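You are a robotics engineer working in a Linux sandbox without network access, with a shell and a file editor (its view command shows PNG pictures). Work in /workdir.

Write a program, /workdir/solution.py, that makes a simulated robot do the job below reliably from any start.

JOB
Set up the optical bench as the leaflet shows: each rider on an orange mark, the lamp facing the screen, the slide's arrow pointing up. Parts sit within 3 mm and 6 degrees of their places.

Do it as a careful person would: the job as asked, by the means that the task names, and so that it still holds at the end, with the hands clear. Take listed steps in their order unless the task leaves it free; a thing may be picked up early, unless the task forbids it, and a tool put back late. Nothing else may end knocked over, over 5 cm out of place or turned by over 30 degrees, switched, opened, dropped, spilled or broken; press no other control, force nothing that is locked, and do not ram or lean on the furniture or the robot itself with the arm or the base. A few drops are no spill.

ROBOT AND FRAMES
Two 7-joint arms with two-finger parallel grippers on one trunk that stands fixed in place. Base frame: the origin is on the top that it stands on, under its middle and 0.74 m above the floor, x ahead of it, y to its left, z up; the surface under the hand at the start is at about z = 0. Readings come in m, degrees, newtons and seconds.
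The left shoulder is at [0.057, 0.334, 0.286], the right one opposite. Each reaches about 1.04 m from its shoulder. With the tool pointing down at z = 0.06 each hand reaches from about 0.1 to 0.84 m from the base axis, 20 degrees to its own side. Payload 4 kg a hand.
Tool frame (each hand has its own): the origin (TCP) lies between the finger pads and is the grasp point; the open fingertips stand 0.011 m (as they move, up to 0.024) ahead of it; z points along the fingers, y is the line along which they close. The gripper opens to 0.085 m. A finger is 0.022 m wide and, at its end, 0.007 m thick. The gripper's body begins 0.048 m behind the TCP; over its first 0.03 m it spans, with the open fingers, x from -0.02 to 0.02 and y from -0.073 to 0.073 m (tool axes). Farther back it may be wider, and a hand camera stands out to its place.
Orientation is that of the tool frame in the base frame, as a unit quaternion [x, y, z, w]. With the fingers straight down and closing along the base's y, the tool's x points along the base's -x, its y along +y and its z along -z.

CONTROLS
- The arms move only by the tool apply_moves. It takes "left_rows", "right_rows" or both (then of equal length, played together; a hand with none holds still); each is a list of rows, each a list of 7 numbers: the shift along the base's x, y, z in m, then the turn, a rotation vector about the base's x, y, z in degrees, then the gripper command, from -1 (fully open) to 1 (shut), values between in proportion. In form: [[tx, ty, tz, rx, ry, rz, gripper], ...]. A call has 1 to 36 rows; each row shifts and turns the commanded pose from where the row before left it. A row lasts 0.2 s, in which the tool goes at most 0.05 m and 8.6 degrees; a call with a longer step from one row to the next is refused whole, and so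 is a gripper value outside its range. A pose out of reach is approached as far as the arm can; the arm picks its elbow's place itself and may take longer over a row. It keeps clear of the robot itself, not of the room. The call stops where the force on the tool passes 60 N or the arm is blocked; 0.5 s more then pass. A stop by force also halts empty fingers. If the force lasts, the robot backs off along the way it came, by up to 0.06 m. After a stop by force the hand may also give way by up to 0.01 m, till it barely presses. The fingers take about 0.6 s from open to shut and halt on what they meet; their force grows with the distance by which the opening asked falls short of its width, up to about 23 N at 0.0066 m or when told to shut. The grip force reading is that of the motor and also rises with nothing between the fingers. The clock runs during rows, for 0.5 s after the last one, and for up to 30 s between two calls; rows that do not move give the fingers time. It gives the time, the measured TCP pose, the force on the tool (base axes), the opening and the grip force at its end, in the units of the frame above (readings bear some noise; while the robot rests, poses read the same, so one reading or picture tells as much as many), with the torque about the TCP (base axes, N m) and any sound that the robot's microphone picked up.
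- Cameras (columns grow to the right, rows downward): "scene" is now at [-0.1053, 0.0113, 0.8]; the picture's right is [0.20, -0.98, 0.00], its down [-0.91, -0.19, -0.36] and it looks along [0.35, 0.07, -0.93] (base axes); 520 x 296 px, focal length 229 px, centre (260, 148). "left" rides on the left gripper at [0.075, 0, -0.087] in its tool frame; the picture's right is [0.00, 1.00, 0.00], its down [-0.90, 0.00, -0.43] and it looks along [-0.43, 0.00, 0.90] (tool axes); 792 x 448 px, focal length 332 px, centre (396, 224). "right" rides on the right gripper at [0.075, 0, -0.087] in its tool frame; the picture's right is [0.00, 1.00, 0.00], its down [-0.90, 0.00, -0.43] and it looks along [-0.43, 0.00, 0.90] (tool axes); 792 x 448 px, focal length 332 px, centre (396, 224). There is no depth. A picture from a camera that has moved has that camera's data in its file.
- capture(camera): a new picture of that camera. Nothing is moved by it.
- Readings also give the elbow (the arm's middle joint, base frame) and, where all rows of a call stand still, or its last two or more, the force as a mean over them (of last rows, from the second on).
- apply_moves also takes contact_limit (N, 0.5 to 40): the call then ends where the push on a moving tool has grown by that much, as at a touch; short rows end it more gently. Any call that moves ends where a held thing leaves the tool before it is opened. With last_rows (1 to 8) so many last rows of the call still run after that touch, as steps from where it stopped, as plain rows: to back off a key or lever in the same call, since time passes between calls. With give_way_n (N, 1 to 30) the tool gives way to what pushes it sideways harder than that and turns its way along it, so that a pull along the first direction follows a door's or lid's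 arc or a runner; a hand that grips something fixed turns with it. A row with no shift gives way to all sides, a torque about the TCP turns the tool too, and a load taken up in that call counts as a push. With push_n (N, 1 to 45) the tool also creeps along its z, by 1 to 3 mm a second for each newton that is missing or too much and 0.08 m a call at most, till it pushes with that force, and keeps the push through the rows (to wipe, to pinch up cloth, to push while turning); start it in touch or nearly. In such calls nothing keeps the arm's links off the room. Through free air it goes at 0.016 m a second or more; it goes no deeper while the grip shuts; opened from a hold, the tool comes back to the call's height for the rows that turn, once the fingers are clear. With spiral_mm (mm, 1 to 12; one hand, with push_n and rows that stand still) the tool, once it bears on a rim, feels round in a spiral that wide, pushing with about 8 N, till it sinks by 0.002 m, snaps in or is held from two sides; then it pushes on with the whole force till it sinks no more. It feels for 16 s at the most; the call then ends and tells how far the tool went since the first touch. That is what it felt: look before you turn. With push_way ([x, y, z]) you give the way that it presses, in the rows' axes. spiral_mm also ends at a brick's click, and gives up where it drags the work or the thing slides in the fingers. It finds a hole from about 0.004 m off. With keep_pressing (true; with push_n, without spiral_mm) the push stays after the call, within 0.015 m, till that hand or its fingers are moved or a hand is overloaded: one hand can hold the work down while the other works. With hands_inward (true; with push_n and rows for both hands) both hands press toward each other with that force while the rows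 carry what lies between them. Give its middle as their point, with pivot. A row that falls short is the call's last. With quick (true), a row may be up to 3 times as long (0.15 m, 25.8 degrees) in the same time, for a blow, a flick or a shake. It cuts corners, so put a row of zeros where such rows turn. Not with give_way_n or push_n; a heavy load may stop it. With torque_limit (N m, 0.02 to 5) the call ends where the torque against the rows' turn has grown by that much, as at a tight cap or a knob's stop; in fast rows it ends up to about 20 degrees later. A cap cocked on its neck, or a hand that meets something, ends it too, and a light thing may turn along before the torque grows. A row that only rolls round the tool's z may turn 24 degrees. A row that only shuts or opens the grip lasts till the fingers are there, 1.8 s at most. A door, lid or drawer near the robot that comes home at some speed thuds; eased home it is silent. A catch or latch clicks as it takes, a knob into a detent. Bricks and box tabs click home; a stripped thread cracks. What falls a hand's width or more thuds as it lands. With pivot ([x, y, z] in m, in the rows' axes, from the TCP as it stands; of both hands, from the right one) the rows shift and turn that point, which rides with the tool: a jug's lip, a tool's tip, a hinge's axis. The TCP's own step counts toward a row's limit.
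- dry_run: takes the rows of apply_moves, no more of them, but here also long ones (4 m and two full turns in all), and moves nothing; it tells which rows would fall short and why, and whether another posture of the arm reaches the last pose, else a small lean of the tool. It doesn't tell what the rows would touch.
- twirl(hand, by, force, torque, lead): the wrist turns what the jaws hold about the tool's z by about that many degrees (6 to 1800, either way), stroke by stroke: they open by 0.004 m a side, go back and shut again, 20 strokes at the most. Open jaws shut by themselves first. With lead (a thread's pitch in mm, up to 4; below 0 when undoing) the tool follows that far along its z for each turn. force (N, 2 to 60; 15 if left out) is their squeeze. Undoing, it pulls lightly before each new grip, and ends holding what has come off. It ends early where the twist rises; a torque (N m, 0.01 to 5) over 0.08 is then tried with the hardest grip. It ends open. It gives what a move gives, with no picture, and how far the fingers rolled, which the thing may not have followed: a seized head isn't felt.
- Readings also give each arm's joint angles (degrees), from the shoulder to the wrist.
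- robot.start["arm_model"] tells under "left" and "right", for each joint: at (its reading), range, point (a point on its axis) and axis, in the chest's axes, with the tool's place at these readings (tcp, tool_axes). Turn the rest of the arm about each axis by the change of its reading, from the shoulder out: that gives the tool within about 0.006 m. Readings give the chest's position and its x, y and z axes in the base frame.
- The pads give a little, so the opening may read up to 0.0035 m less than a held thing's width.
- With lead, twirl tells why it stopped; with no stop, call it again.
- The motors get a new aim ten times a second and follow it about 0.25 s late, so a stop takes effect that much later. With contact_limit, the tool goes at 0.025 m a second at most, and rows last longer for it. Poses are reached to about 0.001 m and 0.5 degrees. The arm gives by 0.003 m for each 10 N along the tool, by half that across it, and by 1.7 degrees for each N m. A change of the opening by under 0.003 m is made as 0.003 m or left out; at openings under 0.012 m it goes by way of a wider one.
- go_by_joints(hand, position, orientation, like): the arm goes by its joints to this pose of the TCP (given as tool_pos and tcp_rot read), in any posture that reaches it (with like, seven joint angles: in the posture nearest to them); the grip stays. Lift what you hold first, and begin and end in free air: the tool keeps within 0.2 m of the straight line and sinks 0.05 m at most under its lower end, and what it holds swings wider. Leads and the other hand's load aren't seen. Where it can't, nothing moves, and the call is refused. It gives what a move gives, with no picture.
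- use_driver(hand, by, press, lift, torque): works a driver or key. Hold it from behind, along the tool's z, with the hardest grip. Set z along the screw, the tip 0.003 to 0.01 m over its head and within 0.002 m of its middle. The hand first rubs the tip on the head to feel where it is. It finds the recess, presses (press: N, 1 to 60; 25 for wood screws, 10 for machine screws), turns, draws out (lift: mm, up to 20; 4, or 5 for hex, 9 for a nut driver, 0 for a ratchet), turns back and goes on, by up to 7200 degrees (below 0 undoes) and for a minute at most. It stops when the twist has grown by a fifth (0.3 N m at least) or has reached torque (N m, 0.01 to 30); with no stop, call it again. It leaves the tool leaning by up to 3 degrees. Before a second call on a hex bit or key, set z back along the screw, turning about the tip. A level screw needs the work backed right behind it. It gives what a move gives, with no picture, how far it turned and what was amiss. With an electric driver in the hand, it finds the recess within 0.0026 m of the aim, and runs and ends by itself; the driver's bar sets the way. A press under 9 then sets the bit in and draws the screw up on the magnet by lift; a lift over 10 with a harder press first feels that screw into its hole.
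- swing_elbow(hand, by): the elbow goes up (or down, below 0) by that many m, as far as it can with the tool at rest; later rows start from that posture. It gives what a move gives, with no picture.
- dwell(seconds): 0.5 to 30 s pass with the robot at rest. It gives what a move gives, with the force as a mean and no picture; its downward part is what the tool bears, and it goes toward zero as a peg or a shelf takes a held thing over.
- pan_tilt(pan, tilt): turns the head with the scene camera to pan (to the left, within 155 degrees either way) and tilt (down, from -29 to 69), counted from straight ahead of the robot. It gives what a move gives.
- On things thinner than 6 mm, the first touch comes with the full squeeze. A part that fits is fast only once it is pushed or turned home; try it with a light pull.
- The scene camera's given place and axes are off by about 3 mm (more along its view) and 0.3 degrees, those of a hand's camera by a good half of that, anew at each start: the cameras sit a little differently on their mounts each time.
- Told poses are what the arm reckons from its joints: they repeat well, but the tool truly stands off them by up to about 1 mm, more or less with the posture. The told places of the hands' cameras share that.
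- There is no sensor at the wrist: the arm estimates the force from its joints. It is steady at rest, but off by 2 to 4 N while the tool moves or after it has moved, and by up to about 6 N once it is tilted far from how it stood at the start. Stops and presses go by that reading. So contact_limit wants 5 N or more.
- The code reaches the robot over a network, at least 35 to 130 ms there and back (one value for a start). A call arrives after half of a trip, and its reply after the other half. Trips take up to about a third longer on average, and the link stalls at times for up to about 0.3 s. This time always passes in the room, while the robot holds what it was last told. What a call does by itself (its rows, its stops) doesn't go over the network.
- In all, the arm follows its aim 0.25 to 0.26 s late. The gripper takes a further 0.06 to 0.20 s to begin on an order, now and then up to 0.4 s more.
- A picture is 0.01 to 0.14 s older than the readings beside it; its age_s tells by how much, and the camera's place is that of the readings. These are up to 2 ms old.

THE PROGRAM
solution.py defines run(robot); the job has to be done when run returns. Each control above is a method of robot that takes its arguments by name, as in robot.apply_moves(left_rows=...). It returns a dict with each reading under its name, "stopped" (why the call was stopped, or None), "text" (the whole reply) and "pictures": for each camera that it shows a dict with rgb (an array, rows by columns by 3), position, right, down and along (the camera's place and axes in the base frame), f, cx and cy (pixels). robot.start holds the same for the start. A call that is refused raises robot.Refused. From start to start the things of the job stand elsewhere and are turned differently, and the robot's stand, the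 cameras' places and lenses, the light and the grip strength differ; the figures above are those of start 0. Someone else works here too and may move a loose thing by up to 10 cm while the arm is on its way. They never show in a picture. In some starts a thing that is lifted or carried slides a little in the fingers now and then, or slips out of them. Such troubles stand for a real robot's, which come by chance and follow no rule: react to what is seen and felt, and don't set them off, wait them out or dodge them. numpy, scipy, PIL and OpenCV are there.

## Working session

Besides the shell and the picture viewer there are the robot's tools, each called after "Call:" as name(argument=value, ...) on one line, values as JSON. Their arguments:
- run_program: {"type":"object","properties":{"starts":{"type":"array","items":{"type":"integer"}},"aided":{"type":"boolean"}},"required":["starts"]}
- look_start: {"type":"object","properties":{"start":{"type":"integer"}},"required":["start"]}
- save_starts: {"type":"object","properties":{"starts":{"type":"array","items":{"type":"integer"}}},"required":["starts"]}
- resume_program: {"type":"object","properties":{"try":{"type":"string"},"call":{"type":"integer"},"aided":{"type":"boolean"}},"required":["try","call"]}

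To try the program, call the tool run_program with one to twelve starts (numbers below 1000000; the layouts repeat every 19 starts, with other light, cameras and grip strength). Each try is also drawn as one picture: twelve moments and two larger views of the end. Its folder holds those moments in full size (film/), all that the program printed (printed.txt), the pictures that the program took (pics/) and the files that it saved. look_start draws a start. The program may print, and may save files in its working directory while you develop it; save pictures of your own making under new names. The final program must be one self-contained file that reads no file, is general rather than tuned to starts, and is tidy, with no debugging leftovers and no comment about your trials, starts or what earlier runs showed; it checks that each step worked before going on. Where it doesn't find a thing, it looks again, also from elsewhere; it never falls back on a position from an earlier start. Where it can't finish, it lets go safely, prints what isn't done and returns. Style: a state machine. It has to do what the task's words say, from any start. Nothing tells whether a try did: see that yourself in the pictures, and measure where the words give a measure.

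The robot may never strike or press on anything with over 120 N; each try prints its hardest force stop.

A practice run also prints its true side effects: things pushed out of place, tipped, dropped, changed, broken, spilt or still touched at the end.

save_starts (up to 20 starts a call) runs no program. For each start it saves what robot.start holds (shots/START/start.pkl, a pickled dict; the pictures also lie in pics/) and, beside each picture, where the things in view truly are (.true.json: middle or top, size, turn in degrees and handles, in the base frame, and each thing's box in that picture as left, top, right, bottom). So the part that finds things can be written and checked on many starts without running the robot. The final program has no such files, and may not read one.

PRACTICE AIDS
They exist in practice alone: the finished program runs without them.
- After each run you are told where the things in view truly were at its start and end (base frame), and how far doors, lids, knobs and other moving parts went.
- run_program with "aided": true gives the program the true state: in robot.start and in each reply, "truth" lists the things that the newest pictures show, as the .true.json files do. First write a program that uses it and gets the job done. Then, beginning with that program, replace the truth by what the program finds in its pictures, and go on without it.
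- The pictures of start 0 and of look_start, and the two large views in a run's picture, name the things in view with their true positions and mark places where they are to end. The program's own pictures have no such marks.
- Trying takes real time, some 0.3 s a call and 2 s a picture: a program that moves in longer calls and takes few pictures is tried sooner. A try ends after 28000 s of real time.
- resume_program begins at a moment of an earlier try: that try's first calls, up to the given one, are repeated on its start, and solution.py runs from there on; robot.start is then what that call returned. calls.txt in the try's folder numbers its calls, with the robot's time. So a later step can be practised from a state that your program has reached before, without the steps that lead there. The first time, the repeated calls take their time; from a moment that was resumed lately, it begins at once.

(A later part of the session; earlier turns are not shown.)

View /workdir/pics/a.png

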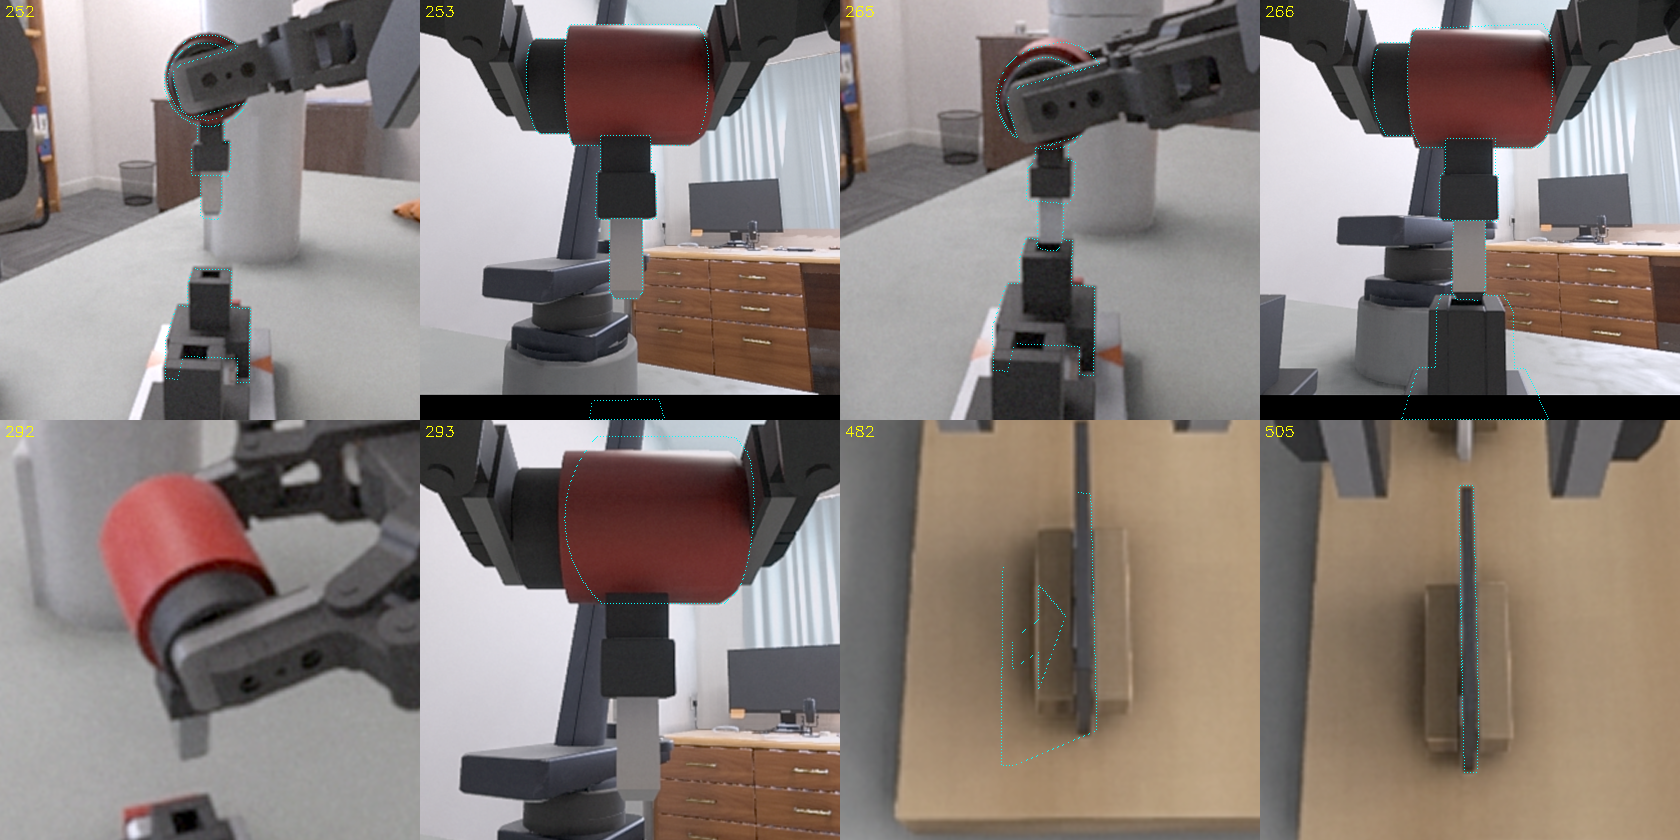

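```bash
cd /workdir && wc -l src/*.py dev.py && cat src/a_geometry.py src/b_models.py
```

```text
   234 src/a_geometry.py
   281 src/b_models.py
   353 src/c_vision.py
   288 src/d_finding.py
   364 src/e_planning.py
   120 src/f_rig.py
   142 src/g_bench.py
   429 src/h_job.py
    85 dev.py
  2296 total
"""Sets up an optical bench: riders onto the rail's marks, optics into the riders, plates into the optics.

Every part is a union of convex solids. The same models serve to find the parts in the pictures,
to choose grasps that keep clear of everything, and to line a held part up with its seat.
"""
import contextlib
import copy
import itertools
from collections import Counter
from dataclasses import dataclass, field
from enum import Enum, IntEnum, auto
from functools import cached_property, lru_cache, partial

import cv2
import numpy as np
from scipy import ndimage
from scipy.sparse import csgraph
from scipy.spatial import ConvexHull
from scipy.spatial.transform import Rotation

MM = 0.001
DEG = np.pi / 180
X, Y, Z = np.eye(3)


# ---------------------------------------------------------------- poses (4 x 4 matrices)

def pose(position=(0, 0, 0), axes=None):
    matrix = np.eye(4)
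    matrix[:3, 3] = position
    if axes is not None:
        matrix[:3, :3] = axes
    return matrix


def poses(positions, axes):
    matrices = np.tile(np.eye(4), (len(axes), 1, 1))
    matrices[:, :3, 3], matrices[:, :3, :3] = positions, axes
    return matrices


def spin(vectors):
    return Rotation.from_rotvec(vectors).as_matrix()


def turn(axis, degrees):
    return pose(axes=spin(np.asarray(axis) * degrees * DEG))


def spin_of(matrix):
    return Rotation.from_matrix(matrix[:3, :3]).as_rotvec()


def inverse(matrix):
    return pose(-matrix[:3, :3].T @ matrix[:3, 3], matrix[:3, :3].T)


def carry(matrix, points):
    """The points as moved by one pose, or by each of a stack of poses."""
    shift = matrix[:3, 3] if matrix.ndim == 2 else matrix[:, None, :3, 3]
    return np.asarray(points) @ np.swapaxes(matrix[..., :3, :3], -1, -2) + shift


def shifted(matrix, step):
    return pose(step) @ matrix


def unit(vectors):
    vectors = np.asarray(vectors, float)
    return vectors / (np.linalg.norm(vectors, axis=-1, keepdims=True) + 1e-12)


def length(vectors):
    return np.sqrt(np.einsum("...i,...i", vectors, vectors))


def angle_between(first, second):
    """The turn from one pose to the other, in degrees."""
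    cosine = (np.sum(first[:3, :3] * second[:3, :3]) - 1) / 2
    return np.arccos(np.clip(cosine, -1, 1)) / DEG


def between(first, second, share):
    """The pose that lies this share of the way from the first to the second."""
    return pose(first[:3, 3] + (second[:3, 3] - first[:3, 3]) * share,
                spin(spin_of(second @ inverse(first)) * share) @ first[:3, :3])


def upright(position, degrees):
    return pose(position) @ turn(Z, degrees)


def facing(position, along, downward):
    """A pose with its z along the given way and its y as near as can be to the other one."""
    along = unit(along)
    right = unit(np.cross(downward, along))
    return pose(position, np.c_[right, np.cross(along, right), along])


def spread_directions(count):
    heights, angles = np.linspace(1, -1, 2 * count + 1)[1::2], np.arange(count) * np.pi * (3 - np.sqrt(5))
    return np.c_[np.sqrt(1 - heights ** 2)[:, None] * np.c_[np.cos(angles), np.sin(angles)], heights]


def lattice(*axes):
    return np.stack(np.meshgrid(*axes, indexing="ij"), -1)


# ---------------------------------------------------------------- shapes

class Paint(IntEnum):
    NONE = 0
    RED = 1
    GREEN = 2
    BLUE = 3
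    YELLOW = 4
    ORANGE = 5
    WOOD = 6
    BLACK = 7
    SMOKE = 8
    WHITE = 9
    METAL = 10
    ROBOT = 11
    MIXED = 12


class Solid:
    """The convex hull of some corners, given in mm."""

    def __init__(self, corners, paint):
        self.corners = np.asarray(corners, float) * MM
        self.paint = paint
        hull = ConvexHull(self.corners)
        self.triangles = self.corners[hull.simplices]
        same = np.abs(hull.equations[:, None] - hull.equations).max(2) < 1e-6
        self.planes = hull.equations[np.unique(same.argmax(1))]

    def edges(self):
        on = np.abs(self.corners @ self.planes[:, :3].T + self.planes[:, 3]) < 1e-7
        for i, j in zip(*np.nonzero(np.triu(on.astype(int) @ on.T >= 2, 1))):
            yield self.corners[i], self.corners[j]

    def skin(self, spacing):
        for a, b, c in self.triangles:
            count = int(max(length(b - a), length(c - a), length(c - b)) / spacing) + 1
            i, j = np.triu_indices(count + 1)
            yield a + np.outer(i / count, b - a) + np.outer((j - i) / count, c - a)


def box(xs, ys, zs, paint):
    return Solid(list(itertools.product(xs, ys, zs)), paint)


def prism(outline, axis, span, paint):
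    return Solid([np.insert(np.asarray(p, float), axis, s) for p in outline for s in span], paint)


def circle(radius, height, sides=24):
    angles = (np.arange(sides) + 0.5) * 2 * np.pi / sides
    radius = radius * (1 + (np.pi / sides) ** 2 / 4)
    return np.c_[radius * np.cos(angles), height + radius * np.sin(angles)]


class Shape:
    """A rigid union of solids."""

    def __init__(self, solids, spacing=2.5 * MM):
        self.solids, self.spacing = solids, spacing
        self.planes = np.vstack([s.planes for s in solids])
        self.firsts = np.cumsum([0] + [len(s.planes) for s in solids[:-1]])
        self.paints = np.array([s.paint for s in solids])
        self.corners = np.vstack([s.corners for s in solids])
        self.low, self.high = self.corners.min(0), self.corners.max(0)
        self.middle = (self.low + self.high) / 2
        self.radius = length(self.corners - self.middle).max()
        self.centres = np.array([s.corners.mean(0) for s in solids])
        self.radii = np.array([length(s.corners - c).max() for s, c in zip(solids, self.centres)])

    @cached_property
    def edge_points(self):
        """Points along the edges, and the way each edge runs."""
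        points, ways = [], []
        for start, end in (edge for solid in self.solids for edge in solid.edges()):
            count = int(length(end - start) / self.spacing + 0.4)
            points += [start + (end - start) * (k + 0.5) / count for k in range(count)]
            ways += [unit(end - start)] * count
        first = np.unique(np.round(points, 5), axis=0, return_index=True)[1]
        return np.array(points)[first], np.array(ways)[first]

    @cached_property
    def skin(self):
        """Points all over the surface, about two spacings apart."""
        points = np.vstack([self.corners] + [p for solid in self.solids for p in solid.skin(2 * self.spacing)])
        points = points[np.unique(np.round(points / (2 * self.spacing)), axis=0, return_index=True)[1]]
        return points[self.distance(points) > -0.5 * MM]

    @cached_property
    def aspects(self):
        """Directions all round and, as seen from each, evenly spread points with their paints."""
        directions, seen = spread_directions(150), []
        steps = np.arange(-self.radius, self.radius, 3 * MM)
        for direction in directions:
            eye = self.middle + direction * 0.3
            screen = facing(self.middle, -direction, (0.3, 0.5, 0.8))
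            rays = unit(carry(screen, lattice(steps, steps, [0]).reshape(-1, 3)) - eye)
            depth, paint, _ = self.cast(eye, rays)
            seen.append(np.c_[eye + rays * np.minimum(depth, 1)[:, None], paint][paint > 0])
        most = max(map(len, seen))
        table = np.array([np.pad(rows, ((0, most - len(rows)), (0, 0))) for rows in seen], np.float32)
        return directions, table[..., :3], table[..., 3].astype(int)

    def distance(self, points, within=0.03):
        """No more than each point's distance from the surface; below 0 inside. Beyond within it is rough."""
        result = np.maximum(self.low - points, points - self.high).max(-1)
        near = result < within
        heights = points[near] @ self.planes[:, :3].T + self.planes[:, 3]
        result[near] = np.maximum(result[near], np.maximum.reduceat(heights, self.firsts, 1).min(1))
        return result

    def cast(self, origin, rays):
        """Distance, paint and surface normal where each unit ray first meets the shape."""
        depth, paint, normal = np.full(len(rays), np.inf), np.zeros(len(rays), int), np.zeros((len(rays), 3))
        toward = self.centres - origin
        near = np.sum(toward ** 2, 1) - np.maximum(rays @ toward.T, 0) ** 2 < self.radii ** 2
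        for k in np.nonzero(near.any(0))[0]:
            rows, planes = np.nonzero(near[:, k])[0], self.solids[k].planes
            slope = rays[rows] @ planes[:, :3].T + 1e-12
            reach = -(planes[:, :3] @ origin + planes[:, 3]) / slope
            entries = np.where(slope < 0, reach, -np.inf)
            enter, leave = entries.max(1), np.where(slope > 0, reach, np.inf).min(1)
            hit = (enter < leave) & (enter > 0) & (enter < depth[rows])
            rows = rows[hit]
            depth[rows], paint[rows], normal[rows] = enter[hit], self.paints[k], planes[entries[hit].argmax(1), :3]
        return depth, paint, normal


# ---------------------------------------------------------------- the kit (mm)
# Optics: the origin is under the collar, z up the stem, x along the light.

def stem():
    tip = [(x * half, y * half, z) for half, z in ((3.5, -24), (5, -21.5), (5, 0)) for x in (-1, 1) for y in (-1, 1)]
    return [Solid(tip, Paint.METAL), box((-9, 9), (-9, 9), (0, 14), Paint.BLACK)]


def lamp_shape():
    return Shape(stem() + [
        box((-8, 8), (-6, 6), (14, 26), Paint.BLACK),
        Solid([(x, *p) for x, radius in ((-24, 18), (-22, 20), (18, 20)) for p in circle(radius, 45)], Paint.RED),
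        prism(circle(16, 45), 0, (18, 30), Paint.BLACK),
        prism(circle(5, 45, 12), 0, (-26, -24), Paint.BLACK)])


def frame_shape():
    solids = stem() + [box((-8, 8), (-30, 30), (14, 20), Paint.BLUE)]
    for side in (-1, 1):
        solids.append(box((-8, 8), (25.8 * side, 30 * side), (20, 54), Paint.BLUE))
        for face in (-1, 1):
            cheek = [(8 * face, 20), (2 * face, 20), (2 * face, 50), (4 * face, 54), (8 * face, 54)]
            solids.append(prism(cheek, 1, (20 * side, 25.8 * side), Paint.BLUE))
    return Shape(solids)


def lens_shape():
    outer, inner = circle(28, 45), circle(22, 45)
    ring = [prism([outer[k - 1], outer[k], inner[k], inner[k - 1]], 0, (-6, 6), Paint.GREEN) for k in range(24)]
    return Shape(stem() + [box((-5, 5), (-6, 6), (14, 17.5), Paint.BLACK)] + ring)


def clip_shape():
    solids = stem() + [box((-8, 8), (-45, 45), (8, 14), Paint.YELLOW)]
    for side in (-1, 1):
        solids.append(box((-8, 8), (40.8 * side, 45 * side), (14, 32), Paint.YELLOW))
        wall = [(8 * side, 14), (2 * side, 14), (2 * side, 28), (4 * side, 32), (8 * side, 32)]
        solids.append(prism(wall, 1, (-40.8, 40.8), Paint.YELLOW))
    return Shape(solids)


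def slide_shape():
    """The origin is in the middle of the lower edge, x across the plate, z the way the arrow points."""
    return Shape([box((-1.5, 1.5), (-25, 25), (0, 50), Paint.SMOKE),
                  box((-1.6, 1.6), (-3.6, 3.6), (8, 26), Paint.WHITE),
                  prism([(-12, 26), (12, 26), (0, 42)], 0, (-1.6, 1.6), Paint.WHITE)])


def screen_shape():
    return Shape([box((-1.5, 1.5), (-40, 40), (0, 70), Paint.WHITE)])


def rider_shape():
    """The origin is between the feet, x along the rail."""
    solids = [box((-20, 20), (-22, 22), (14, 22), Paint.BLACK)]
    for side in (-1, 1):
        solids += [box((-20, 20), (15.9 * side, 22 * side), (0, 14), Paint.BLACK),
                   box((-11, 11), (5.4 * side, 11 * side), (22, 50), Paint.BLACK),
                   box((5.4 * side, 11 * side), (-5.4, 5.4), (22, 50), Paint.BLACK),
                   box((-1, 1), (22 * side, 22.2 * side), (0, 22), Paint.WHITE)]
    return Shape(solids)


def rail_shape(marks=()):
    """The origin is under the middle, x from the red end to the black one."""
    ridge = [(y * half, z) for half, z in ((15.5, 24), (15.5, 39), (12.5, 42)) for y in (-1, 1)]
    solids = [box((-210, 210), (-35, 35), (6, 24), Paint.METAL), prism(ridge, 0, (-204, 204), Paint.METAL),
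              box((-210, -204), (-16, 16), (24, 42), Paint.RED), box((204, 210), (-16, 16), (24, 42), Paint.BLACK)]
    for x in np.asarray(marks) / MM:
        solids.append(box((x - 1.5, x + 1.5), (-12, 12), (42, 42.2), Paint.ORANGE))
        solids += [prism([(x - 9, 35 * side), (x + 9, 35 * side), (x, 21 * side)], 2, (24, 24.2), Paint.ORANGE)
                   for side in (-1, 1)]
    return Shape(solids, 4 * MM)


def board_shape():
    return Shape([box((-100, 100), (-130, 130), (0, 22), Paint.WOOD)], 6 * MM)


def leaflet_shape():
    """The origin is in the middle of the sheet's lower edge, x away from the reader."""
    return Shape([prism([(0, 0), (0, 3), (142, 265), (195, 0)], 1, (-210, 210), Paint.MIXED)], 8 * MM)


@dataclass(eq=False)
class Kind:
    """A kind of part.

    pinches: where the pads may bear (mm), the axis they close along, the width there (mm), a cost.
    lookalikes: turns about its middle after which it looks nearly the same.
    depth: how far it sinks into its seat.
    twins: turns about its middle after which it serves just as well.
    """
    shape: Shape
    paint: Paint
    pinches: list
    lookalikes: list
    depth: float
    twins: tuple = (turn(Z, 180),)

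    def relabellings(self):
        middle = pose(self.shape.middle)
        return [np.eye(4)] + [middle @ twin @ inverse(middle) for twin in self.twins]


def around_x(degrees):
    return spin(X * degrees * DEG) @ Y


COLLAR = [((0, 0, 5), X, 18, 2.5), ((0, 0, 5), Y, 18, 2.5)]
KINDS = {
    "rider": Kind(rider_shape(), Paint.BLACK,
                  [((0, 0, 39), Y, 22, 0), ((0, 0, 39), X, 22, 0.3), ((0, 0, 15), Y, 44, 1), ((0, 0, 18), X, 40, 1.5)],
                  [turn(Z, 90)], 14 * MM),
    "lamp": Kind(lamp_shape(), Paint.RED,
                 [((-2, 0, 45), around_x(a), 40, 0) for a in range(-60, 61, 15)] + [((2, 0, 45), X, 56, 1)]
                 + [((-21, 0, 45), around_x(a), 40, 1.5) for a in (-75, 75, 90)] + COLLAR,
                 [turn(Z, 180)], 24 * MM, ()),
    "frame": Kind(frame_shape(), Paint.BLUE,
                  [((0, 0, 40), Y, 60, 0), ((0, 0, 26), Y, 60, 0.3), ((0, 0, 11), X, 18, 1.5)]
                  + [((0, y, 40), X, 16, 1) for y in (-25, 25)] + COLLAR[1:], [], 24 * MM),
    "lens": Kind(lens_shape(), Paint.GREEN,
                 [((0, 0, 45), around_x(a), 56, 0) for a in range(-60, 61, 15)]
                 + [(around_x(a) * 23 + 45 * Z, X, 12, 0.8) for a in range(0, 181, 45)] + COLLAR, [], 24 * MM),
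    "clip": Kind(clip_shape(), Paint.YELLOW,
                 [((0, y, 24), X, 16, abs(y) / 40) for y in (-28, 0, 28)]
                 + [((0, y, 20), Z, 24, 1.5) for y in (-30, 30)] + COLLAR, [], 24 * MM),
    "slide": Kind(slide_shape(), Paint.SMOKE,
                  [((0, 0, 38), X, 3, 0), ((0, 0, 42), Y, 50, 2), ((0, 0, 25), Y, 50, 1.5), ((0, 0, 25), Z, 50, 1.5)]
                  + [((0, y, z), X, 3, 0.6) for y in (-14, 14) for z in (12, 40)],
                  [turn(X, 90), turn(X, 180), turn(X, 270)], 34 * MM),
    "screen": Kind(screen_shape(), Paint.WHITE,
                   [((0, 0, 56), X, 3, 0), ((0, 0, 35), Z, 70, 1.5), ((0, 0, 40), Y, 80, 3)]
                   + [((0, y, z), X, 3, 0.8) for y in (-28, 28) for z in (16, 54)], [turn(X, 90)], 18 * MM,
                   (turn(X, 180), turn(Y, 180), turn(Z, 180))),
}


# ---------------------------------------------------------------- the hand (mm, tool frame)

def finger_advance(width):
    """How far the fingertips stand ahead of the TCP at this opening."""
    return 0.011 + 0.96 * (np.sqrt(0.05715 ** 2 - (width / 2 - 0.0049) ** 2) - 0.04305)


def finger_solids(opening_mm):
    half, tip = opening_mm / 2, finger_advance(opening_mm * MM) / MM
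    pad = [(x * across, tip - z) for across, z in ((11, 37.5), (11, 4.5), (9.7, 1.3), (6.5, 0)) for x in (-1, 1)]
    back = [(6.5, 40), (13.4, 40), (13.4, 11), (11, 6), (6.5, 6)]
    return [solid for side in (-1, 1) for solid in (
        prism(pad, 1, (side * half, side * (half + 6.5)), Paint.ROBOT),
        prism([(side * (half + y), tip - z) for y, z in back], 0, (-7.2, 7.2), Paint.ROBOT))]


@lru_cache(maxsize=256)
def hand_shape(opening_mm):
    half, tip = opening_mm / 2, finger_advance(opening_mm * MM) / MM
    swing = 0.59 - np.arctan2(half - 4.9, tip + 32.55)
    crank = (30.6 + 32 * np.cos(swing), -83 + 32 * np.sin(swing))
    knuckle, hinge = (half + 7.8, tip - 43), (half + 25.8, tip - 50)
    links = [([knuckle, hinge], 8), ([knuckle, (12.7, -76)], 19.5), ([hinge, crank], 14), ([crank, (30.6, -83)], 6)]
    solids = [prism([(side * (p[0] + y), p[1] + z) for p in ends for y, z in circle(6.3, 0, 8)], 0, (-depth, depth),
                    Paint.ROBOT) for ends, depth in links for side in (-1, 1)]
    palm = [(y * across, z) for across, z in ((18, -48), (42, -80), (38, -110)) for y in (-1, 1)]
    solids += [prism(palm, 0, (-18, 18), Paint.ROBOT), prism(circle(39, 0, 10), 2, (-172, -100), Paint.ROBOT),
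               box((-54, -28), (-20, 20), (-123, -86), Paint.ROBOT), box((30, 70), (-8, 8), (-132, -100), Paint.ROBOT),
               box((64, 104), (-20, 20), (-120, -78), Paint.ROBOT), box((30, 89), (-46, 46), (-172, -140), Paint.ROBOT)]
    return Shape(finger_solids(opening_mm) + solids)


def hand_at(width):
    return hand_shape(round(width / MM, 1))


def hand_points(width):
    return thinned_hand(round(width / MM))


@lru_cache(maxsize=None)
def thinned_hand(opening_mm):
    """The hand's surface: closely spaced at the fingers, thinned out farther back."""
    points = hand_shape(opening_mm).skin
    cells = np.round(points / np.select([points[:, 2:] > -0.03, points[:, 2:] > -0.075], [MM, 9 * MM], 14 * MM))
    return points[np.unique(np.c_[cells, points[:, 2] > -0.03, points[:, 2] > -0.075], axis=0, return_index=True)[1]]


@dataclass(eq=False)
class Body:
    """A shape with a pose: in the base frame, or in the tool frame of the hand that holds it."""
    name: str
    shape: Shape
    pose: np.ndarray
    hand: str = None

    def at(self, new_pose, hand=None):
        return Body(self.name, self.shape, new_pose, hand)

    @property
    def middle(self):
        return carry(self.pose, self.shape.middle)

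    def distance(self, points, within=0.03):
        return self.shape.distance(carry(inverse(self.pose), points), within)


# ---------------------------------------------------------------- the arms

HANDS = ("left", "right")
OTHER = {"left": "right", "right": "left"}
SIDE = {"left": 1, "right": -1}
SIGNS = {"left": np.array([-1, 1, 1, 1, 1, 1, 1]), "right": np.array([1, 1, -1, 1, -1, 1, -1])}
LOWEST = np.array([-175, -126, -175, 2, -175, -117, -175])
HIGHEST = np.array([175, 126, 175, 145, 175, 117, 175])
UPPER_ARM, FOREARM, WRIST = 0.4208, 0.3143, 0.3095
LIMB_RADIUS = 0.055
OPEN = 0.085
SWIVELS = np.arange(-84, 85, 12) * DEG
HALF_TURN = np.diag([-1.0, -1.0, 1.0])


def shoulder(hand):
    return np.array([0.06, 0.33 * SIDE[hand], 0.286])


def arm_at(hand, joints):
    """The elbows, wrists and tool poses for rows of joint angles."""
    angles = np.atleast_2d(joints) * SIGNS[hand] * DEG
    upper = Rotation.from_euler("ZY", angles[:, :2]).as_matrix()
    fore = upper @ Rotation.from_euler("ZY", angles[:, 2:4]).as_matrix()
    tool = fore @ Rotation.from_euler("ZYZ", angles[:, 4:]).as_matrix() @ HALF_TURN
    elbows = shoulder(hand) + upper[:, :, 2] * UPPER_ARM
    wrists = elbows + fore[:, :, 2] * FOREARM
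    return elbows, wrists, poses(wrists + tool[:, :, 2] * WRIST, tool)


def ball_angles(axes):
    """Both sets of z-y-z angles that make up each of the turns."""
    angles = np.c_[np.arctan2(axes[:, 1, 2], axes[:, 0, 2]), np.arccos(np.clip(axes[:, 2, 2], -1, 1)),
                   np.arctan2(axes[:, 2, 1], -axes[:, 2, 0])] / DEG
    return angles, (angles * (1, -1, 1) + (360, 180, 360)) % 360 - 180


def postures(hand, tool):
    """Joint angles for the tool pose, one row for each branch and elbow swivel, always in the same order."""
    reach = tool[:3, 3] - WRIST * tool[:3, 2] - shoulder(hand)
    span, way = length(reach), unit(reach)
    if not abs(UPPER_ARM - FOREARM) < span < UPPER_ARM + FOREARM - 0.01:
        return np.full((4 * len(SWIVELS), 7), 999.0)
    bend = np.arccos((span ** 2 - UPPER_ARM ** 2 - FOREARM ** 2) / (2 * UPPER_ARM * FOREARM))
    along, up = (span ** 2 + UPPER_ARM ** 2 - FOREARM ** 2) / (2 * span), unit(Z - way * way[2])
    outward = np.outer(np.cos(SWIVELS), up) + np.outer(np.sin(SWIVELS), np.cross(way, up))
    upper = (way * along + outward * np.sqrt(UPPER_ARM ** 2 - along ** 2)) / UPPER_ARM
    hinge = unit(np.cross(upper, way))
    first = np.stack([np.cross(hinge, upper), hinge, upper], 2)
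    last = (first @ spin(Y * bend)).transpose(0, 2, 1) @ tool[:3, :3] @ HALF_TURN
    bends = np.full(len(SWIVELS), bend / DEG)
    return np.vstack([np.c_[a, bends, b] for a in ball_angles(first) for b in ball_angles(last)]) * SIGNS[hand]


def joint_room(joints):
    return np.minimum(joints - LOWEST, HIGHEST - joints)


@lru_cache(maxsize=None)
def limb_shape(span):
    return Shape([prism(circle(LIMB_RADIUS / MM, 0, 8), 2, (-45, span / MM + 45), Paint.ROBOT)])


def arm_bodies(hand, joints, tool):
    elbow, wrist = arm_at(hand, joints)[0][0], tool[:3, 3] - WRIST * tool[:3, 2]
    limbs = [(shoulder(hand), elbow, UPPER_ARM), (elbow, wrist, FOREARM), (wrist, tool[:3, 3], 0.09)]
    return [Body("arm", limb_shape(span), facing(start, end - start, (0.3, 0.5, 0.8))) for start, end, span in limbs]


def column(x, y, radius, height):
    return Body("trunk", Shape([prism(circle(radius, 0, 12), 2, (0, height), Paint.ROBOT)]), pose((x, y, 0)))


TRUNK = [column(0.06, 0.33, 52, 290), column(0.06, -0.33, 52, 290), column(0, 0, 80, 130), column(-0.03, 0, 65, 850)]
```

```bash
cd /workdir && cat src/c_vision.py
```

```text
# ---------------------------------------------------------------- pictures

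WORK_AREA = np.array([[0.04, -0.68], [0.70, 0.68]])
TABLE_GREY = 130
GAMMA = 2.2
COARSE = 4
FOCUS_RADIUS = 0.065
UNPAINTED = {Paint.NONE, Paint.METAL, Paint.ROBOT, Paint.MIXED}
MISTAKEN = {(Paint.METAL, Paint.WHITE), (Paint.BLACK, Paint.SMOKE), (Paint.SMOKE, Paint.BLACK),
            (Paint.BLUE, Paint.SMOKE), (Paint.GREEN, Paint.SMOKE)}


class Eye:
    """A hand's camera at some pose, with the robot as it stands at that moment."""

    def __init__(self, picture, camera, tools, robot):
        self.camera, self.tools, self.robot = camera, tools, robot
        self.focal, self.centre = picture["f"], np.array([picture["cx"], picture["cy"]]) - 0.5
        self.size = np.array(picture["rgb"].shape[1::-1])

    def placed(self, body):
        return body.pose if body.hand is None else self.tools[body.hand] @ body.pose

    def project(self, points):
        local = carry(inverse(self.camera), points)
        depth = local[..., 2]
        return local[..., :2] / np.maximum(depth, 1e-3)[..., None] * self.focal + self.centre, depth

    def rays(self, pixels):
        flat = (np.asarray(pixels, float) - self.centre) / self.focal
        return unit(np.c_[flat, np.ones(len(flat))]) @ self.camera[:3, :3].T

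    def on_level(self, pixels, height):
        rays, eye = self.rays(pixels), self.camera[:3, 3]
        return eye + rays * ((height - eye[2]) / np.minimum(rays[:, 2], -1e-3))[:, None]

    def inside(self, pixels, border=0):
        return np.all((pixels >= border) & (pixels <= self.size - 1 - border), -1)

    def cast(self, bodies, pixels):
        """Per pixel: distance, paint, normal and index of the nearest of the bodies (-1 for none)."""
        rays, count = self.rays(pixels), len(pixels)
        depth, paint, normal, which = np.full(count, np.inf), np.zeros(count, int), np.zeros((count, 3)), np.full(count, -1)
        for k, body in enumerate(bodies):
            placed = self.placed(body)
            toward = carry(placed, body.shape.middle) - self.camera[:3, 3]
            if toward @ toward - np.max(rays @ toward, initial=0) ** 2 > body.shape.radius ** 2:
                continue
            found = body.shape.cast(carry(inverse(placed), self.camera[:3, 3]), rays @ placed[:3, :3])
            nearer = found[0] < depth
            depth[nearer], paint[nearer], which[nearer] = found[0][nearer], found[1][nearer], k
            normal[nearer] = found[2][nearer] @ placed[:3, :3].T
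        return depth, paint, normal, which


class View(Eye):
    """A picture, with its colours balanced on the grey table top."""

    def __init__(self, picture, camera, tools, robot):
        super().__init__(picture, camera, tools, robot)
        self.colour = picture["rgb"].astype(np.float32)
        self._likeness, self._covers = {}, {}

    def table_colour(self):
        pixels = lattice(np.arange(0, self.size[0], 8), np.arange(0, self.size[1], 8)).reshape(-1, 2)
        colours = sample(self.colour, pixels)[in_work_area(self.on_level(pixels, 0))]
        colours = colours[colours[:, 1] > 0.6 * np.median(colours[:, 1])]
        tints, tint = np.log((colours[:, ::2] + 3) / (colours[:, 1:2] + 3)), np.zeros(2)
        for width in (0.35, 0.15, 0.08, 0.08):
            near = length(tints - tint) <= max(width, np.percentile(length(tints - tint), 10))
            tint = np.median(tints[near], 0)
        return np.median(colours[near], 0)

    def balance(self, table_colour):
        self.colour *= np.float32(TABLE_GREY / table_colour)
        return self

    @cached_property
    def light(self):
        """The picture in linear light, where a blurred edge is steepest at its true place."""
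        return cv2.GaussianBlur(((self.colour + 4) / 100) ** np.float32(GAMMA), (0, 0), 0.6)

    def likeness(self, paint):
        if paint not in self._likeness:
            self._likeness[paint] = paint_likeness(self.colour, paint)
        return self._likeness[paint]

    def cover(self, body):
        """Coarse pictures of the body's distance and paint, a little wider than its outline."""
        placed = self.placed(body)
        key = id(body.shape), np.round(placed, 3).tobytes()
        if key not in self._covers:
            pixels = lattice(np.arange(0, self.size[1], COARSE), np.arange(0, self.size[0], COARSE))[..., ::-1]
            depth, paint = (a.reshape(pixels.shape[:2]) for a in self.cast([body], pixels.reshape(-1, 2))[:2])
            self._covers[key] = (ndimage.minimum_filter(depth.astype(np.float32), 3),
                                 [ndimage.maximum_filter(paint == p, 3) for p in np.unique(paint)[1:]],
                                 np.unique(paint)[1:])
        return self._covers[key]

    def sight(self, paint, known):
        """Per coarse pixel: how far off something with this paint could be told from the known things."""
        reach = np.full(-(-self.size[::-1] // COARSE), 9, np.float32)
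        for body in [*known, *self.robot]:
            depth, patches, paints = self.cover(body)
            reach = np.minimum(reach, depth + 0.012)
            for patch, own in zip(patches, paints):
                if own in (paint, Paint.MIXED, Paint.ROBOT) or (own, paint) in MISTAKEN:
                    reach[patch] = 0
        return reach

    def votes(self, points, paint, known, grown=1):
        """Per point: up to 1 where the picture has the paint, down to -1 where it hasn't, 0 where it can't tell."""
        pixels, depth = self.project(points)
        told = self.inside(pixels) & (depth > 0.04)
        told &= sample(self.sight(paint, known), pixels / COARSE, cv2.INTER_NEAREST) > length(points - self.camera[:3, 3])
        return told * (2 * sample(cv2.dilate(self.likeness(paint), np.ones((grown, grown))), pixels) - 1)


def in_work_area(points):
    return np.all((points[..., :2] > WORK_AREA[0]) & (points[..., :2] < WORK_AREA[1]), -1)


def sample(image, pixels, blending=cv2.INTER_LINEAR):
    grid = np.asarray(pixels, np.float32).reshape(len(pixels), -1, 2)
    values = cv2.remap(image, grid, None, blending, borderMode=cv2.BORDER_REPLICATE)
    return values.reshape(np.shape(pixels)[:-1] + image.shape[2:])


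def ramp(values, start, end):
    return np.clip((values - start) / (end - start), 0, 1)


def paint_likeness(colour, paint):
    """How much each pixel looks like the paint, from 0 to 1. The colours are balanced on the table top."""
    red, green, blue = cv2.split(cv2.GaussianBlur(colour, (0, 0), 0.7) + 6)
    warm, cold, bright = np.log(red / green), np.log(blue / green), np.maximum(np.maximum(red, green), blue)
    tint = np.hypot(warm, cold)
    tests = {
        Paint.RED: [(warm, 0.35, 0.75), (cold, -0.5, -0.3)],
        Paint.GREEN: [(warm, -0.05, -0.35), (cold, -0.05, -0.2)],
        Paint.BLUE: [(cold - warm, 0.2, 0.6), (cold, 0.1, 0.3)],
        Paint.YELLOW: [(cold, -0.45, -0.8), (warm, 0.6, 0.45), (warm, 0.05, 0.15)],
        Paint.ORANGE: [(warm, 0.3, 0.6), (cold, -0.15, -0.45)],
        Paint.WOOD: [(warm - cold, 0.2, 0.42), (warm, 0.5, 0.38), (cold, -0.7, -0.5), (warm, 0.03, 0.12)],
        Paint.BLACK: [(bright, 88, 50), (tint, 0.55, 0.3)],
        Paint.SMOKE: [(bright, 125, 85), (blue, 85, 65), (tint, 0.75, 0.5)],
        Paint.MIXED: [(bright, 130, 175), (tint, 0.32, 0.16)]}
    if paint == Paint.WHITE:
        tinge = np.hypot(cv2.blur(warm, (5, 5)), cv2.blur(cold, (5, 5)))
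        plain = (tinge < 0.028) & (bright > 90) & (bright < 195)
        total, share = (cv2.blur(cv2.blur(np.float32(plain * v), (71, 71)), (71, 71)) for v in (bright, 1))
        return ramp(bright - (total + 0.03 * 125) / (share + 0.03), 8, 32) * ramp(tint, 0.34, 0.18)
    return np.prod([ramp(*test) for test in tests[paint]], 0)


# ---------------------------------------------------------------- fitting models to edges

@dataclass(eq=False)
class Freedom:
    """How far a pose may move in a fit: a frame, the spread along and about its axes, and the Freedom it rides on."""
    frame: np.ndarray
    spread: np.ndarray
    carrier: "Freedom" = None
    step: np.ndarray = field(default_factory=lambda: np.zeros(6))

    def chain(self):
        return [self] + (self.carrier.chain() if self.carrier else [])

    def motion(self):
        own = self.frame @ pose(self.step[:3], spin(self.step[3:])) @ inverse(self.frame)
        return self.carrier.motion() @ own if self.carrier else own

    def slopes(self, points, pulls, parent=np.eye(4)):
        frame = parent @ self.frame
        axes, pivot = frame[:3, :3], frame[:3, 3] + frame[:3, :3] @ self.step[:3]
        return np.c_[pulls @ axes, np.cross(points - pivot, pulls) @ axes]


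def freedom(frame, shifts_mm, turns_deg, carrier=None):
    return Freedom(frame, np.r_[np.ones(3) * shifts_mm * MM, np.ones(3) * turns_deg * DEG], carrier)


def free_about_middle(body, shifts_mm, turns_deg):
    return freedom(body.pose @ pose(body.shape.middle), shifts_mm, turns_deg)


class Trace:
    """The edges of one body that one view shows, and where the picture has them."""

    def __init__(self, view, body, others, fine, focus):
        self.view, self.body = view, body
        self.points, self.ways = body.shape.edge_points
        world, pixels, normals = self.project()
        keep = view.inside(pixels, 5) & (view.project(world)[1] > 0.04)
        if focus is not None:
            keep &= length(world[:, :2] - focus[:2]) < FOCUS_RADIUS
        bodies = [body] + [b for b in [*others, *view.robot] if b is not body]
        keep[keep] = view.cast(bodies, pixels[keep])[0] > length(world[keep] - view.camera[:3, 3]) - 0.4 * MM
        offsets = np.array([-3, -0.6, 0.6, 3])
        probes = pixels[keep, None] + normals[keep, None] * offsets[:, None]
        depth, paint, facing, which = (a.reshape((-1, 4) + a.shape[1:]) for a in view.cast(bodies, probes.reshape(-1, 2)))
        distance = length(world[keep] - view.camera[:3, 3])[:, None]
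        covered = ((which > 0) & (depth < distance + 3 * MM) & (paint == Paint.ROBOT)).any(1)
        if body.name != "hand":
            paint = np.where(paint == Paint.ROBOT, Paint.BLACK, paint)
        outline = paint[:, 1] != paint[:, 2]
        crease = (np.sum(facing[:, 1] * facing[:, 2], 1) < 0.8) & (paint == paint[:, :1]).all(1)
        crease &= (np.sum(facing[:, :2].prod(1), 1) > 0.9) & (np.sum(facing[:, 2:].prod(1), 1) > 0.9)
        use = (outline | crease & fine) & (which[:, 1:3] == 0).any(1) & ~covered
        self.points, self.ways = self.points[keep][use], self.ways[keep][use]
        self.sides, self.outline = paint[use, 1:3], outline[use]
        self.own = which[use, 1:3] == 0
        self.painted = self.outline & (self.own & (self.sides != Paint.METAL)).any(1)
        self.found = self.normals = self.weight = self.agrees = None

    def project(self):
        placed = self.view.placed(self.body)
        world = carry(placed, self.points)
        pixels = self.view.project(world)[0]
        along = unit(self.view.project(world + self.ways @ placed[:3, :3].T * MM)[0] - pixels)
        return world, pixels, along[:, ::-1] * (-1, 1)

    def search(self, reach):
        """Looks across each edge, up to so many pixels to either side, for the step that its paints predict."""
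        _, pixels, self.normals = self.project()
        offsets = np.arange(-reach - 2, reach + 2.1, 0.5)
        line = pixels[:, None] + self.normals[:, None] * offsets[:, None]
        along = self.normals[:, None, ::-1] * (1, -1)
        light = sum(sample(self.view.light, line + along * k) for k in (-1.2, 0, 1.2)) / 3
        tone = light ** (0.5 / GAMMA) * 160
        step, contrast = (length(values[:, 5:-3] - values[:, 3:-5]) for values in (light, tone))
        gate, gated = np.zeros_like(step), np.zeros(len(step), bool)
        for side, sign in ((0, 1), (1, -1)):
            for paint in set(self.sides[self.outline & self.own[:, side], side]) - UNPAINTED:
                rows = self.outline & self.own[:, side] & (self.sides[:, side] == paint)
                like = sample(self.view.likeness(paint), line[rows])
                gate[rows] = np.maximum(gate[rows], sign * (like[:, :-8] - like[:, 8:]))
                gated |= rows
        gate = np.where(gated[:, None], ramp(gate, -0.02, 0.5), 0.6)
        peak = np.zeros_like(step, bool)
        peak[:, 1:-1] = (step[:, 1:-1] >= step[:, :-2]) & (step[:, 1:-1] > step[:, 2:])
        merit = peak * gate * contrast / (contrast + 12) * ramp(contrast, 2, 5)
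        best = np.clip((merit * np.exp(-0.5 * (offsets[4:-4] / reach) ** 2)).argmax(1), 1, step.shape[1] - 2)
        rows = np.arange(len(best))
        before, at, after = (step[rows, best + k] for k in (-1, 0, 1))
        between = np.clip((before - after) / np.minimum(before - 2 * at + after, -1e-9) / 2, -1, 1)
        self.found = pixels + self.normals * (offsets[4:-4][best] + between * 0.5)[:, None]
        self.weight = merit[rows, best]

    def misses(self):
        """Distances to the found edges in pixels, the points, and how the distances change as these move."""
        world = carry(self.view.placed(self.body), self.points)
        pixels, depth = self.view.project(world)
        pulls = np.c_[self.normals * self.view.focal, -np.sum(self.normals * (pixels - self.view.centre), 1)]
        return np.sum(self.normals * (pixels - self.found), 1), world, pulls / depth[:, None] @ self.view.camera[:3, :3].T


class Fit:
    """Moves the bodies in free (body: Freedom) and the cameras in drifting (view: Freedom) onto the edges seen.

    others: bodies that may hide them. focus: a place; if given, only edges near it count.
    """

    def __init__(self, free, views, others=(), drifting=None, focus=None):
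        self.free, self.views, self.drifting, self.focus = free, views, drifting or {}, focus
        self.scene = [*free, *(body for body in others if body not in free)]
        self.unknowns = list(dict.fromkeys([*free.values(), *self.drifting.values()]))
        self.columns = {f: slice(6 * k, 6 * k + 6) for k, f in enumerate(self.unknowns)}
        self.prior = np.concatenate([f.spread for f in self.unknowns]) ** -2
        self.traces, self.information = [], np.diag(self.prior)

    def trace(self, fine):
        traces = [Trace(view, body, self.scene, fine, self.focus) for view in self.views for body in self.free]
        self.traces = [trace for trace in traces if len(trace.points) > 3]

    def weigh(self, scale):
        """Gathers what the traces tell, and returns the step that fits them best."""
        self.information = np.diag(self.prior)
        gradient = self.prior * np.concatenate([f.step for f in self.unknowns])
        for trace in self.traces:
            miss, world, pulls = trace.misses()
            body, view = trace.body, trace.view
            slopes = np.zeros((len(miss), len(self.prior)))
            parent = np.eye(4) if body.hand is None else view.tools[body.hand]
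            for link in self.free[body].chain():
                slopes[:, self.columns[link]] = link.slopes(world, pulls, parent)
            if view in self.drifting:
                slopes[:, self.columns[self.drifting[view]]] = -self.drifting[view].slopes(world, pulls)
            weight = trace.weight / (1 + (miss / scale) ** 2) ** 2 / max(1, scale)
            self.information += slopes.T @ (slopes * weight[:, None])
            gradient += slopes.T @ (miss * weight)
        return np.linalg.solve(self.information, -gradient)

    def run(self, reaches=(9, 6, 4, 3, 2, 2)):
        before, cameras = {b: b.pose for b in self.free}, {v: v.camera for v in self.drifting}
        for k, reach in enumerate(reaches):
            if k % 2 == 0 or reach > 5:
                self.trace(reach <= 3)
            for trace in self.traces:
                trace.search(reach)
            for scale in (reach, reach * 0.6, reach * 0.4):
                change = self.weigh(scale)
                for f in self.unknowns:
                    f.step = f.step + change[self.columns[f]]
                for body, f in self.free.items():
                    body.pose = f.motion() @ before[body]
                for view, f in self.drifting.items():
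                    view.camera = f.motion() @ cameras[view]
        for trace in self.traces:
            trace.agrees = (np.abs(trace.misses()[0]) < 1.2) & (trace.weight > 0.15)
        for view, camera in cameras.items():
            view.camera = camera
        return self

    def foresee(self):
        """What a fit would tell if these cameras saw the bodies where they are believed to be."""
        self.trace(False)
        for trace in self.traces:
            _, trace.found, trace.normals = trace.project()
            dark = np.isin(trace.sides, (Paint.BLACK, Paint.SMOKE)).all(1)
            trace.weight = np.where(trace.painted, 0.3, 0.05) * ~dark
        self.weigh(1)
        return self

    def doubt(self, body, relative_to=None):
        """Standard deviations along and about the axes of the body's Freedom."""
        links = [(1, link) for link in self.free[body].chain()]
        links += [(-1, link) for link in self.free[relative_to].chain()] if relative_to else []
        rows = sum(sign * np.eye(len(self.prior))[self.columns[link]] for sign, link in links)
        return np.sqrt(np.diag(rows @ np.linalg.solve(self.information, rows.T)))

    def shown(self, body):
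        """How many points of the body's painted outline the views should show."""
        return sum(np.count_nonzero(t.painted) for t in self.traces if t.body is body)

    def support(self, body, view=None):
        """The share of the body's painted outline that was found where the model has it."""
        hits = [t.agrees[t.painted] for t in self.traces if t.body is body and view in (None, t.view)]
        return sum(map(np.sum, hits)) / (sum(map(len, hits)) + 2)


def camera_mount(views, hand, told_mount):
    """Where the camera truly sits on the hand, from where it sees that hand's fingers."""
    shape = next(body.shape for body in views[0].robot if body.hand == hand)
    fingers = Body("hand", Shape(shape.solids[:4], 1.5 * MM), np.eye(4), hand)
    links = Body("links", Shape(shape.solids[4:]), np.eye(4), hand)
    bare = [copy.copy(view) for view in views]
    for view in bare:
        view.robot, view.camera = [links], view.tools[hand] @ told_mount
    result = Fit({fingers: freedom(told_mount, (2, 2, 3), 0.2)}, bare).run((12, 9, 6, 4, 3, 3, 2, 2))
    return inverse(fingers.pose) @ told_mount if result.support(fingers) > 0.4 else told_mount
```

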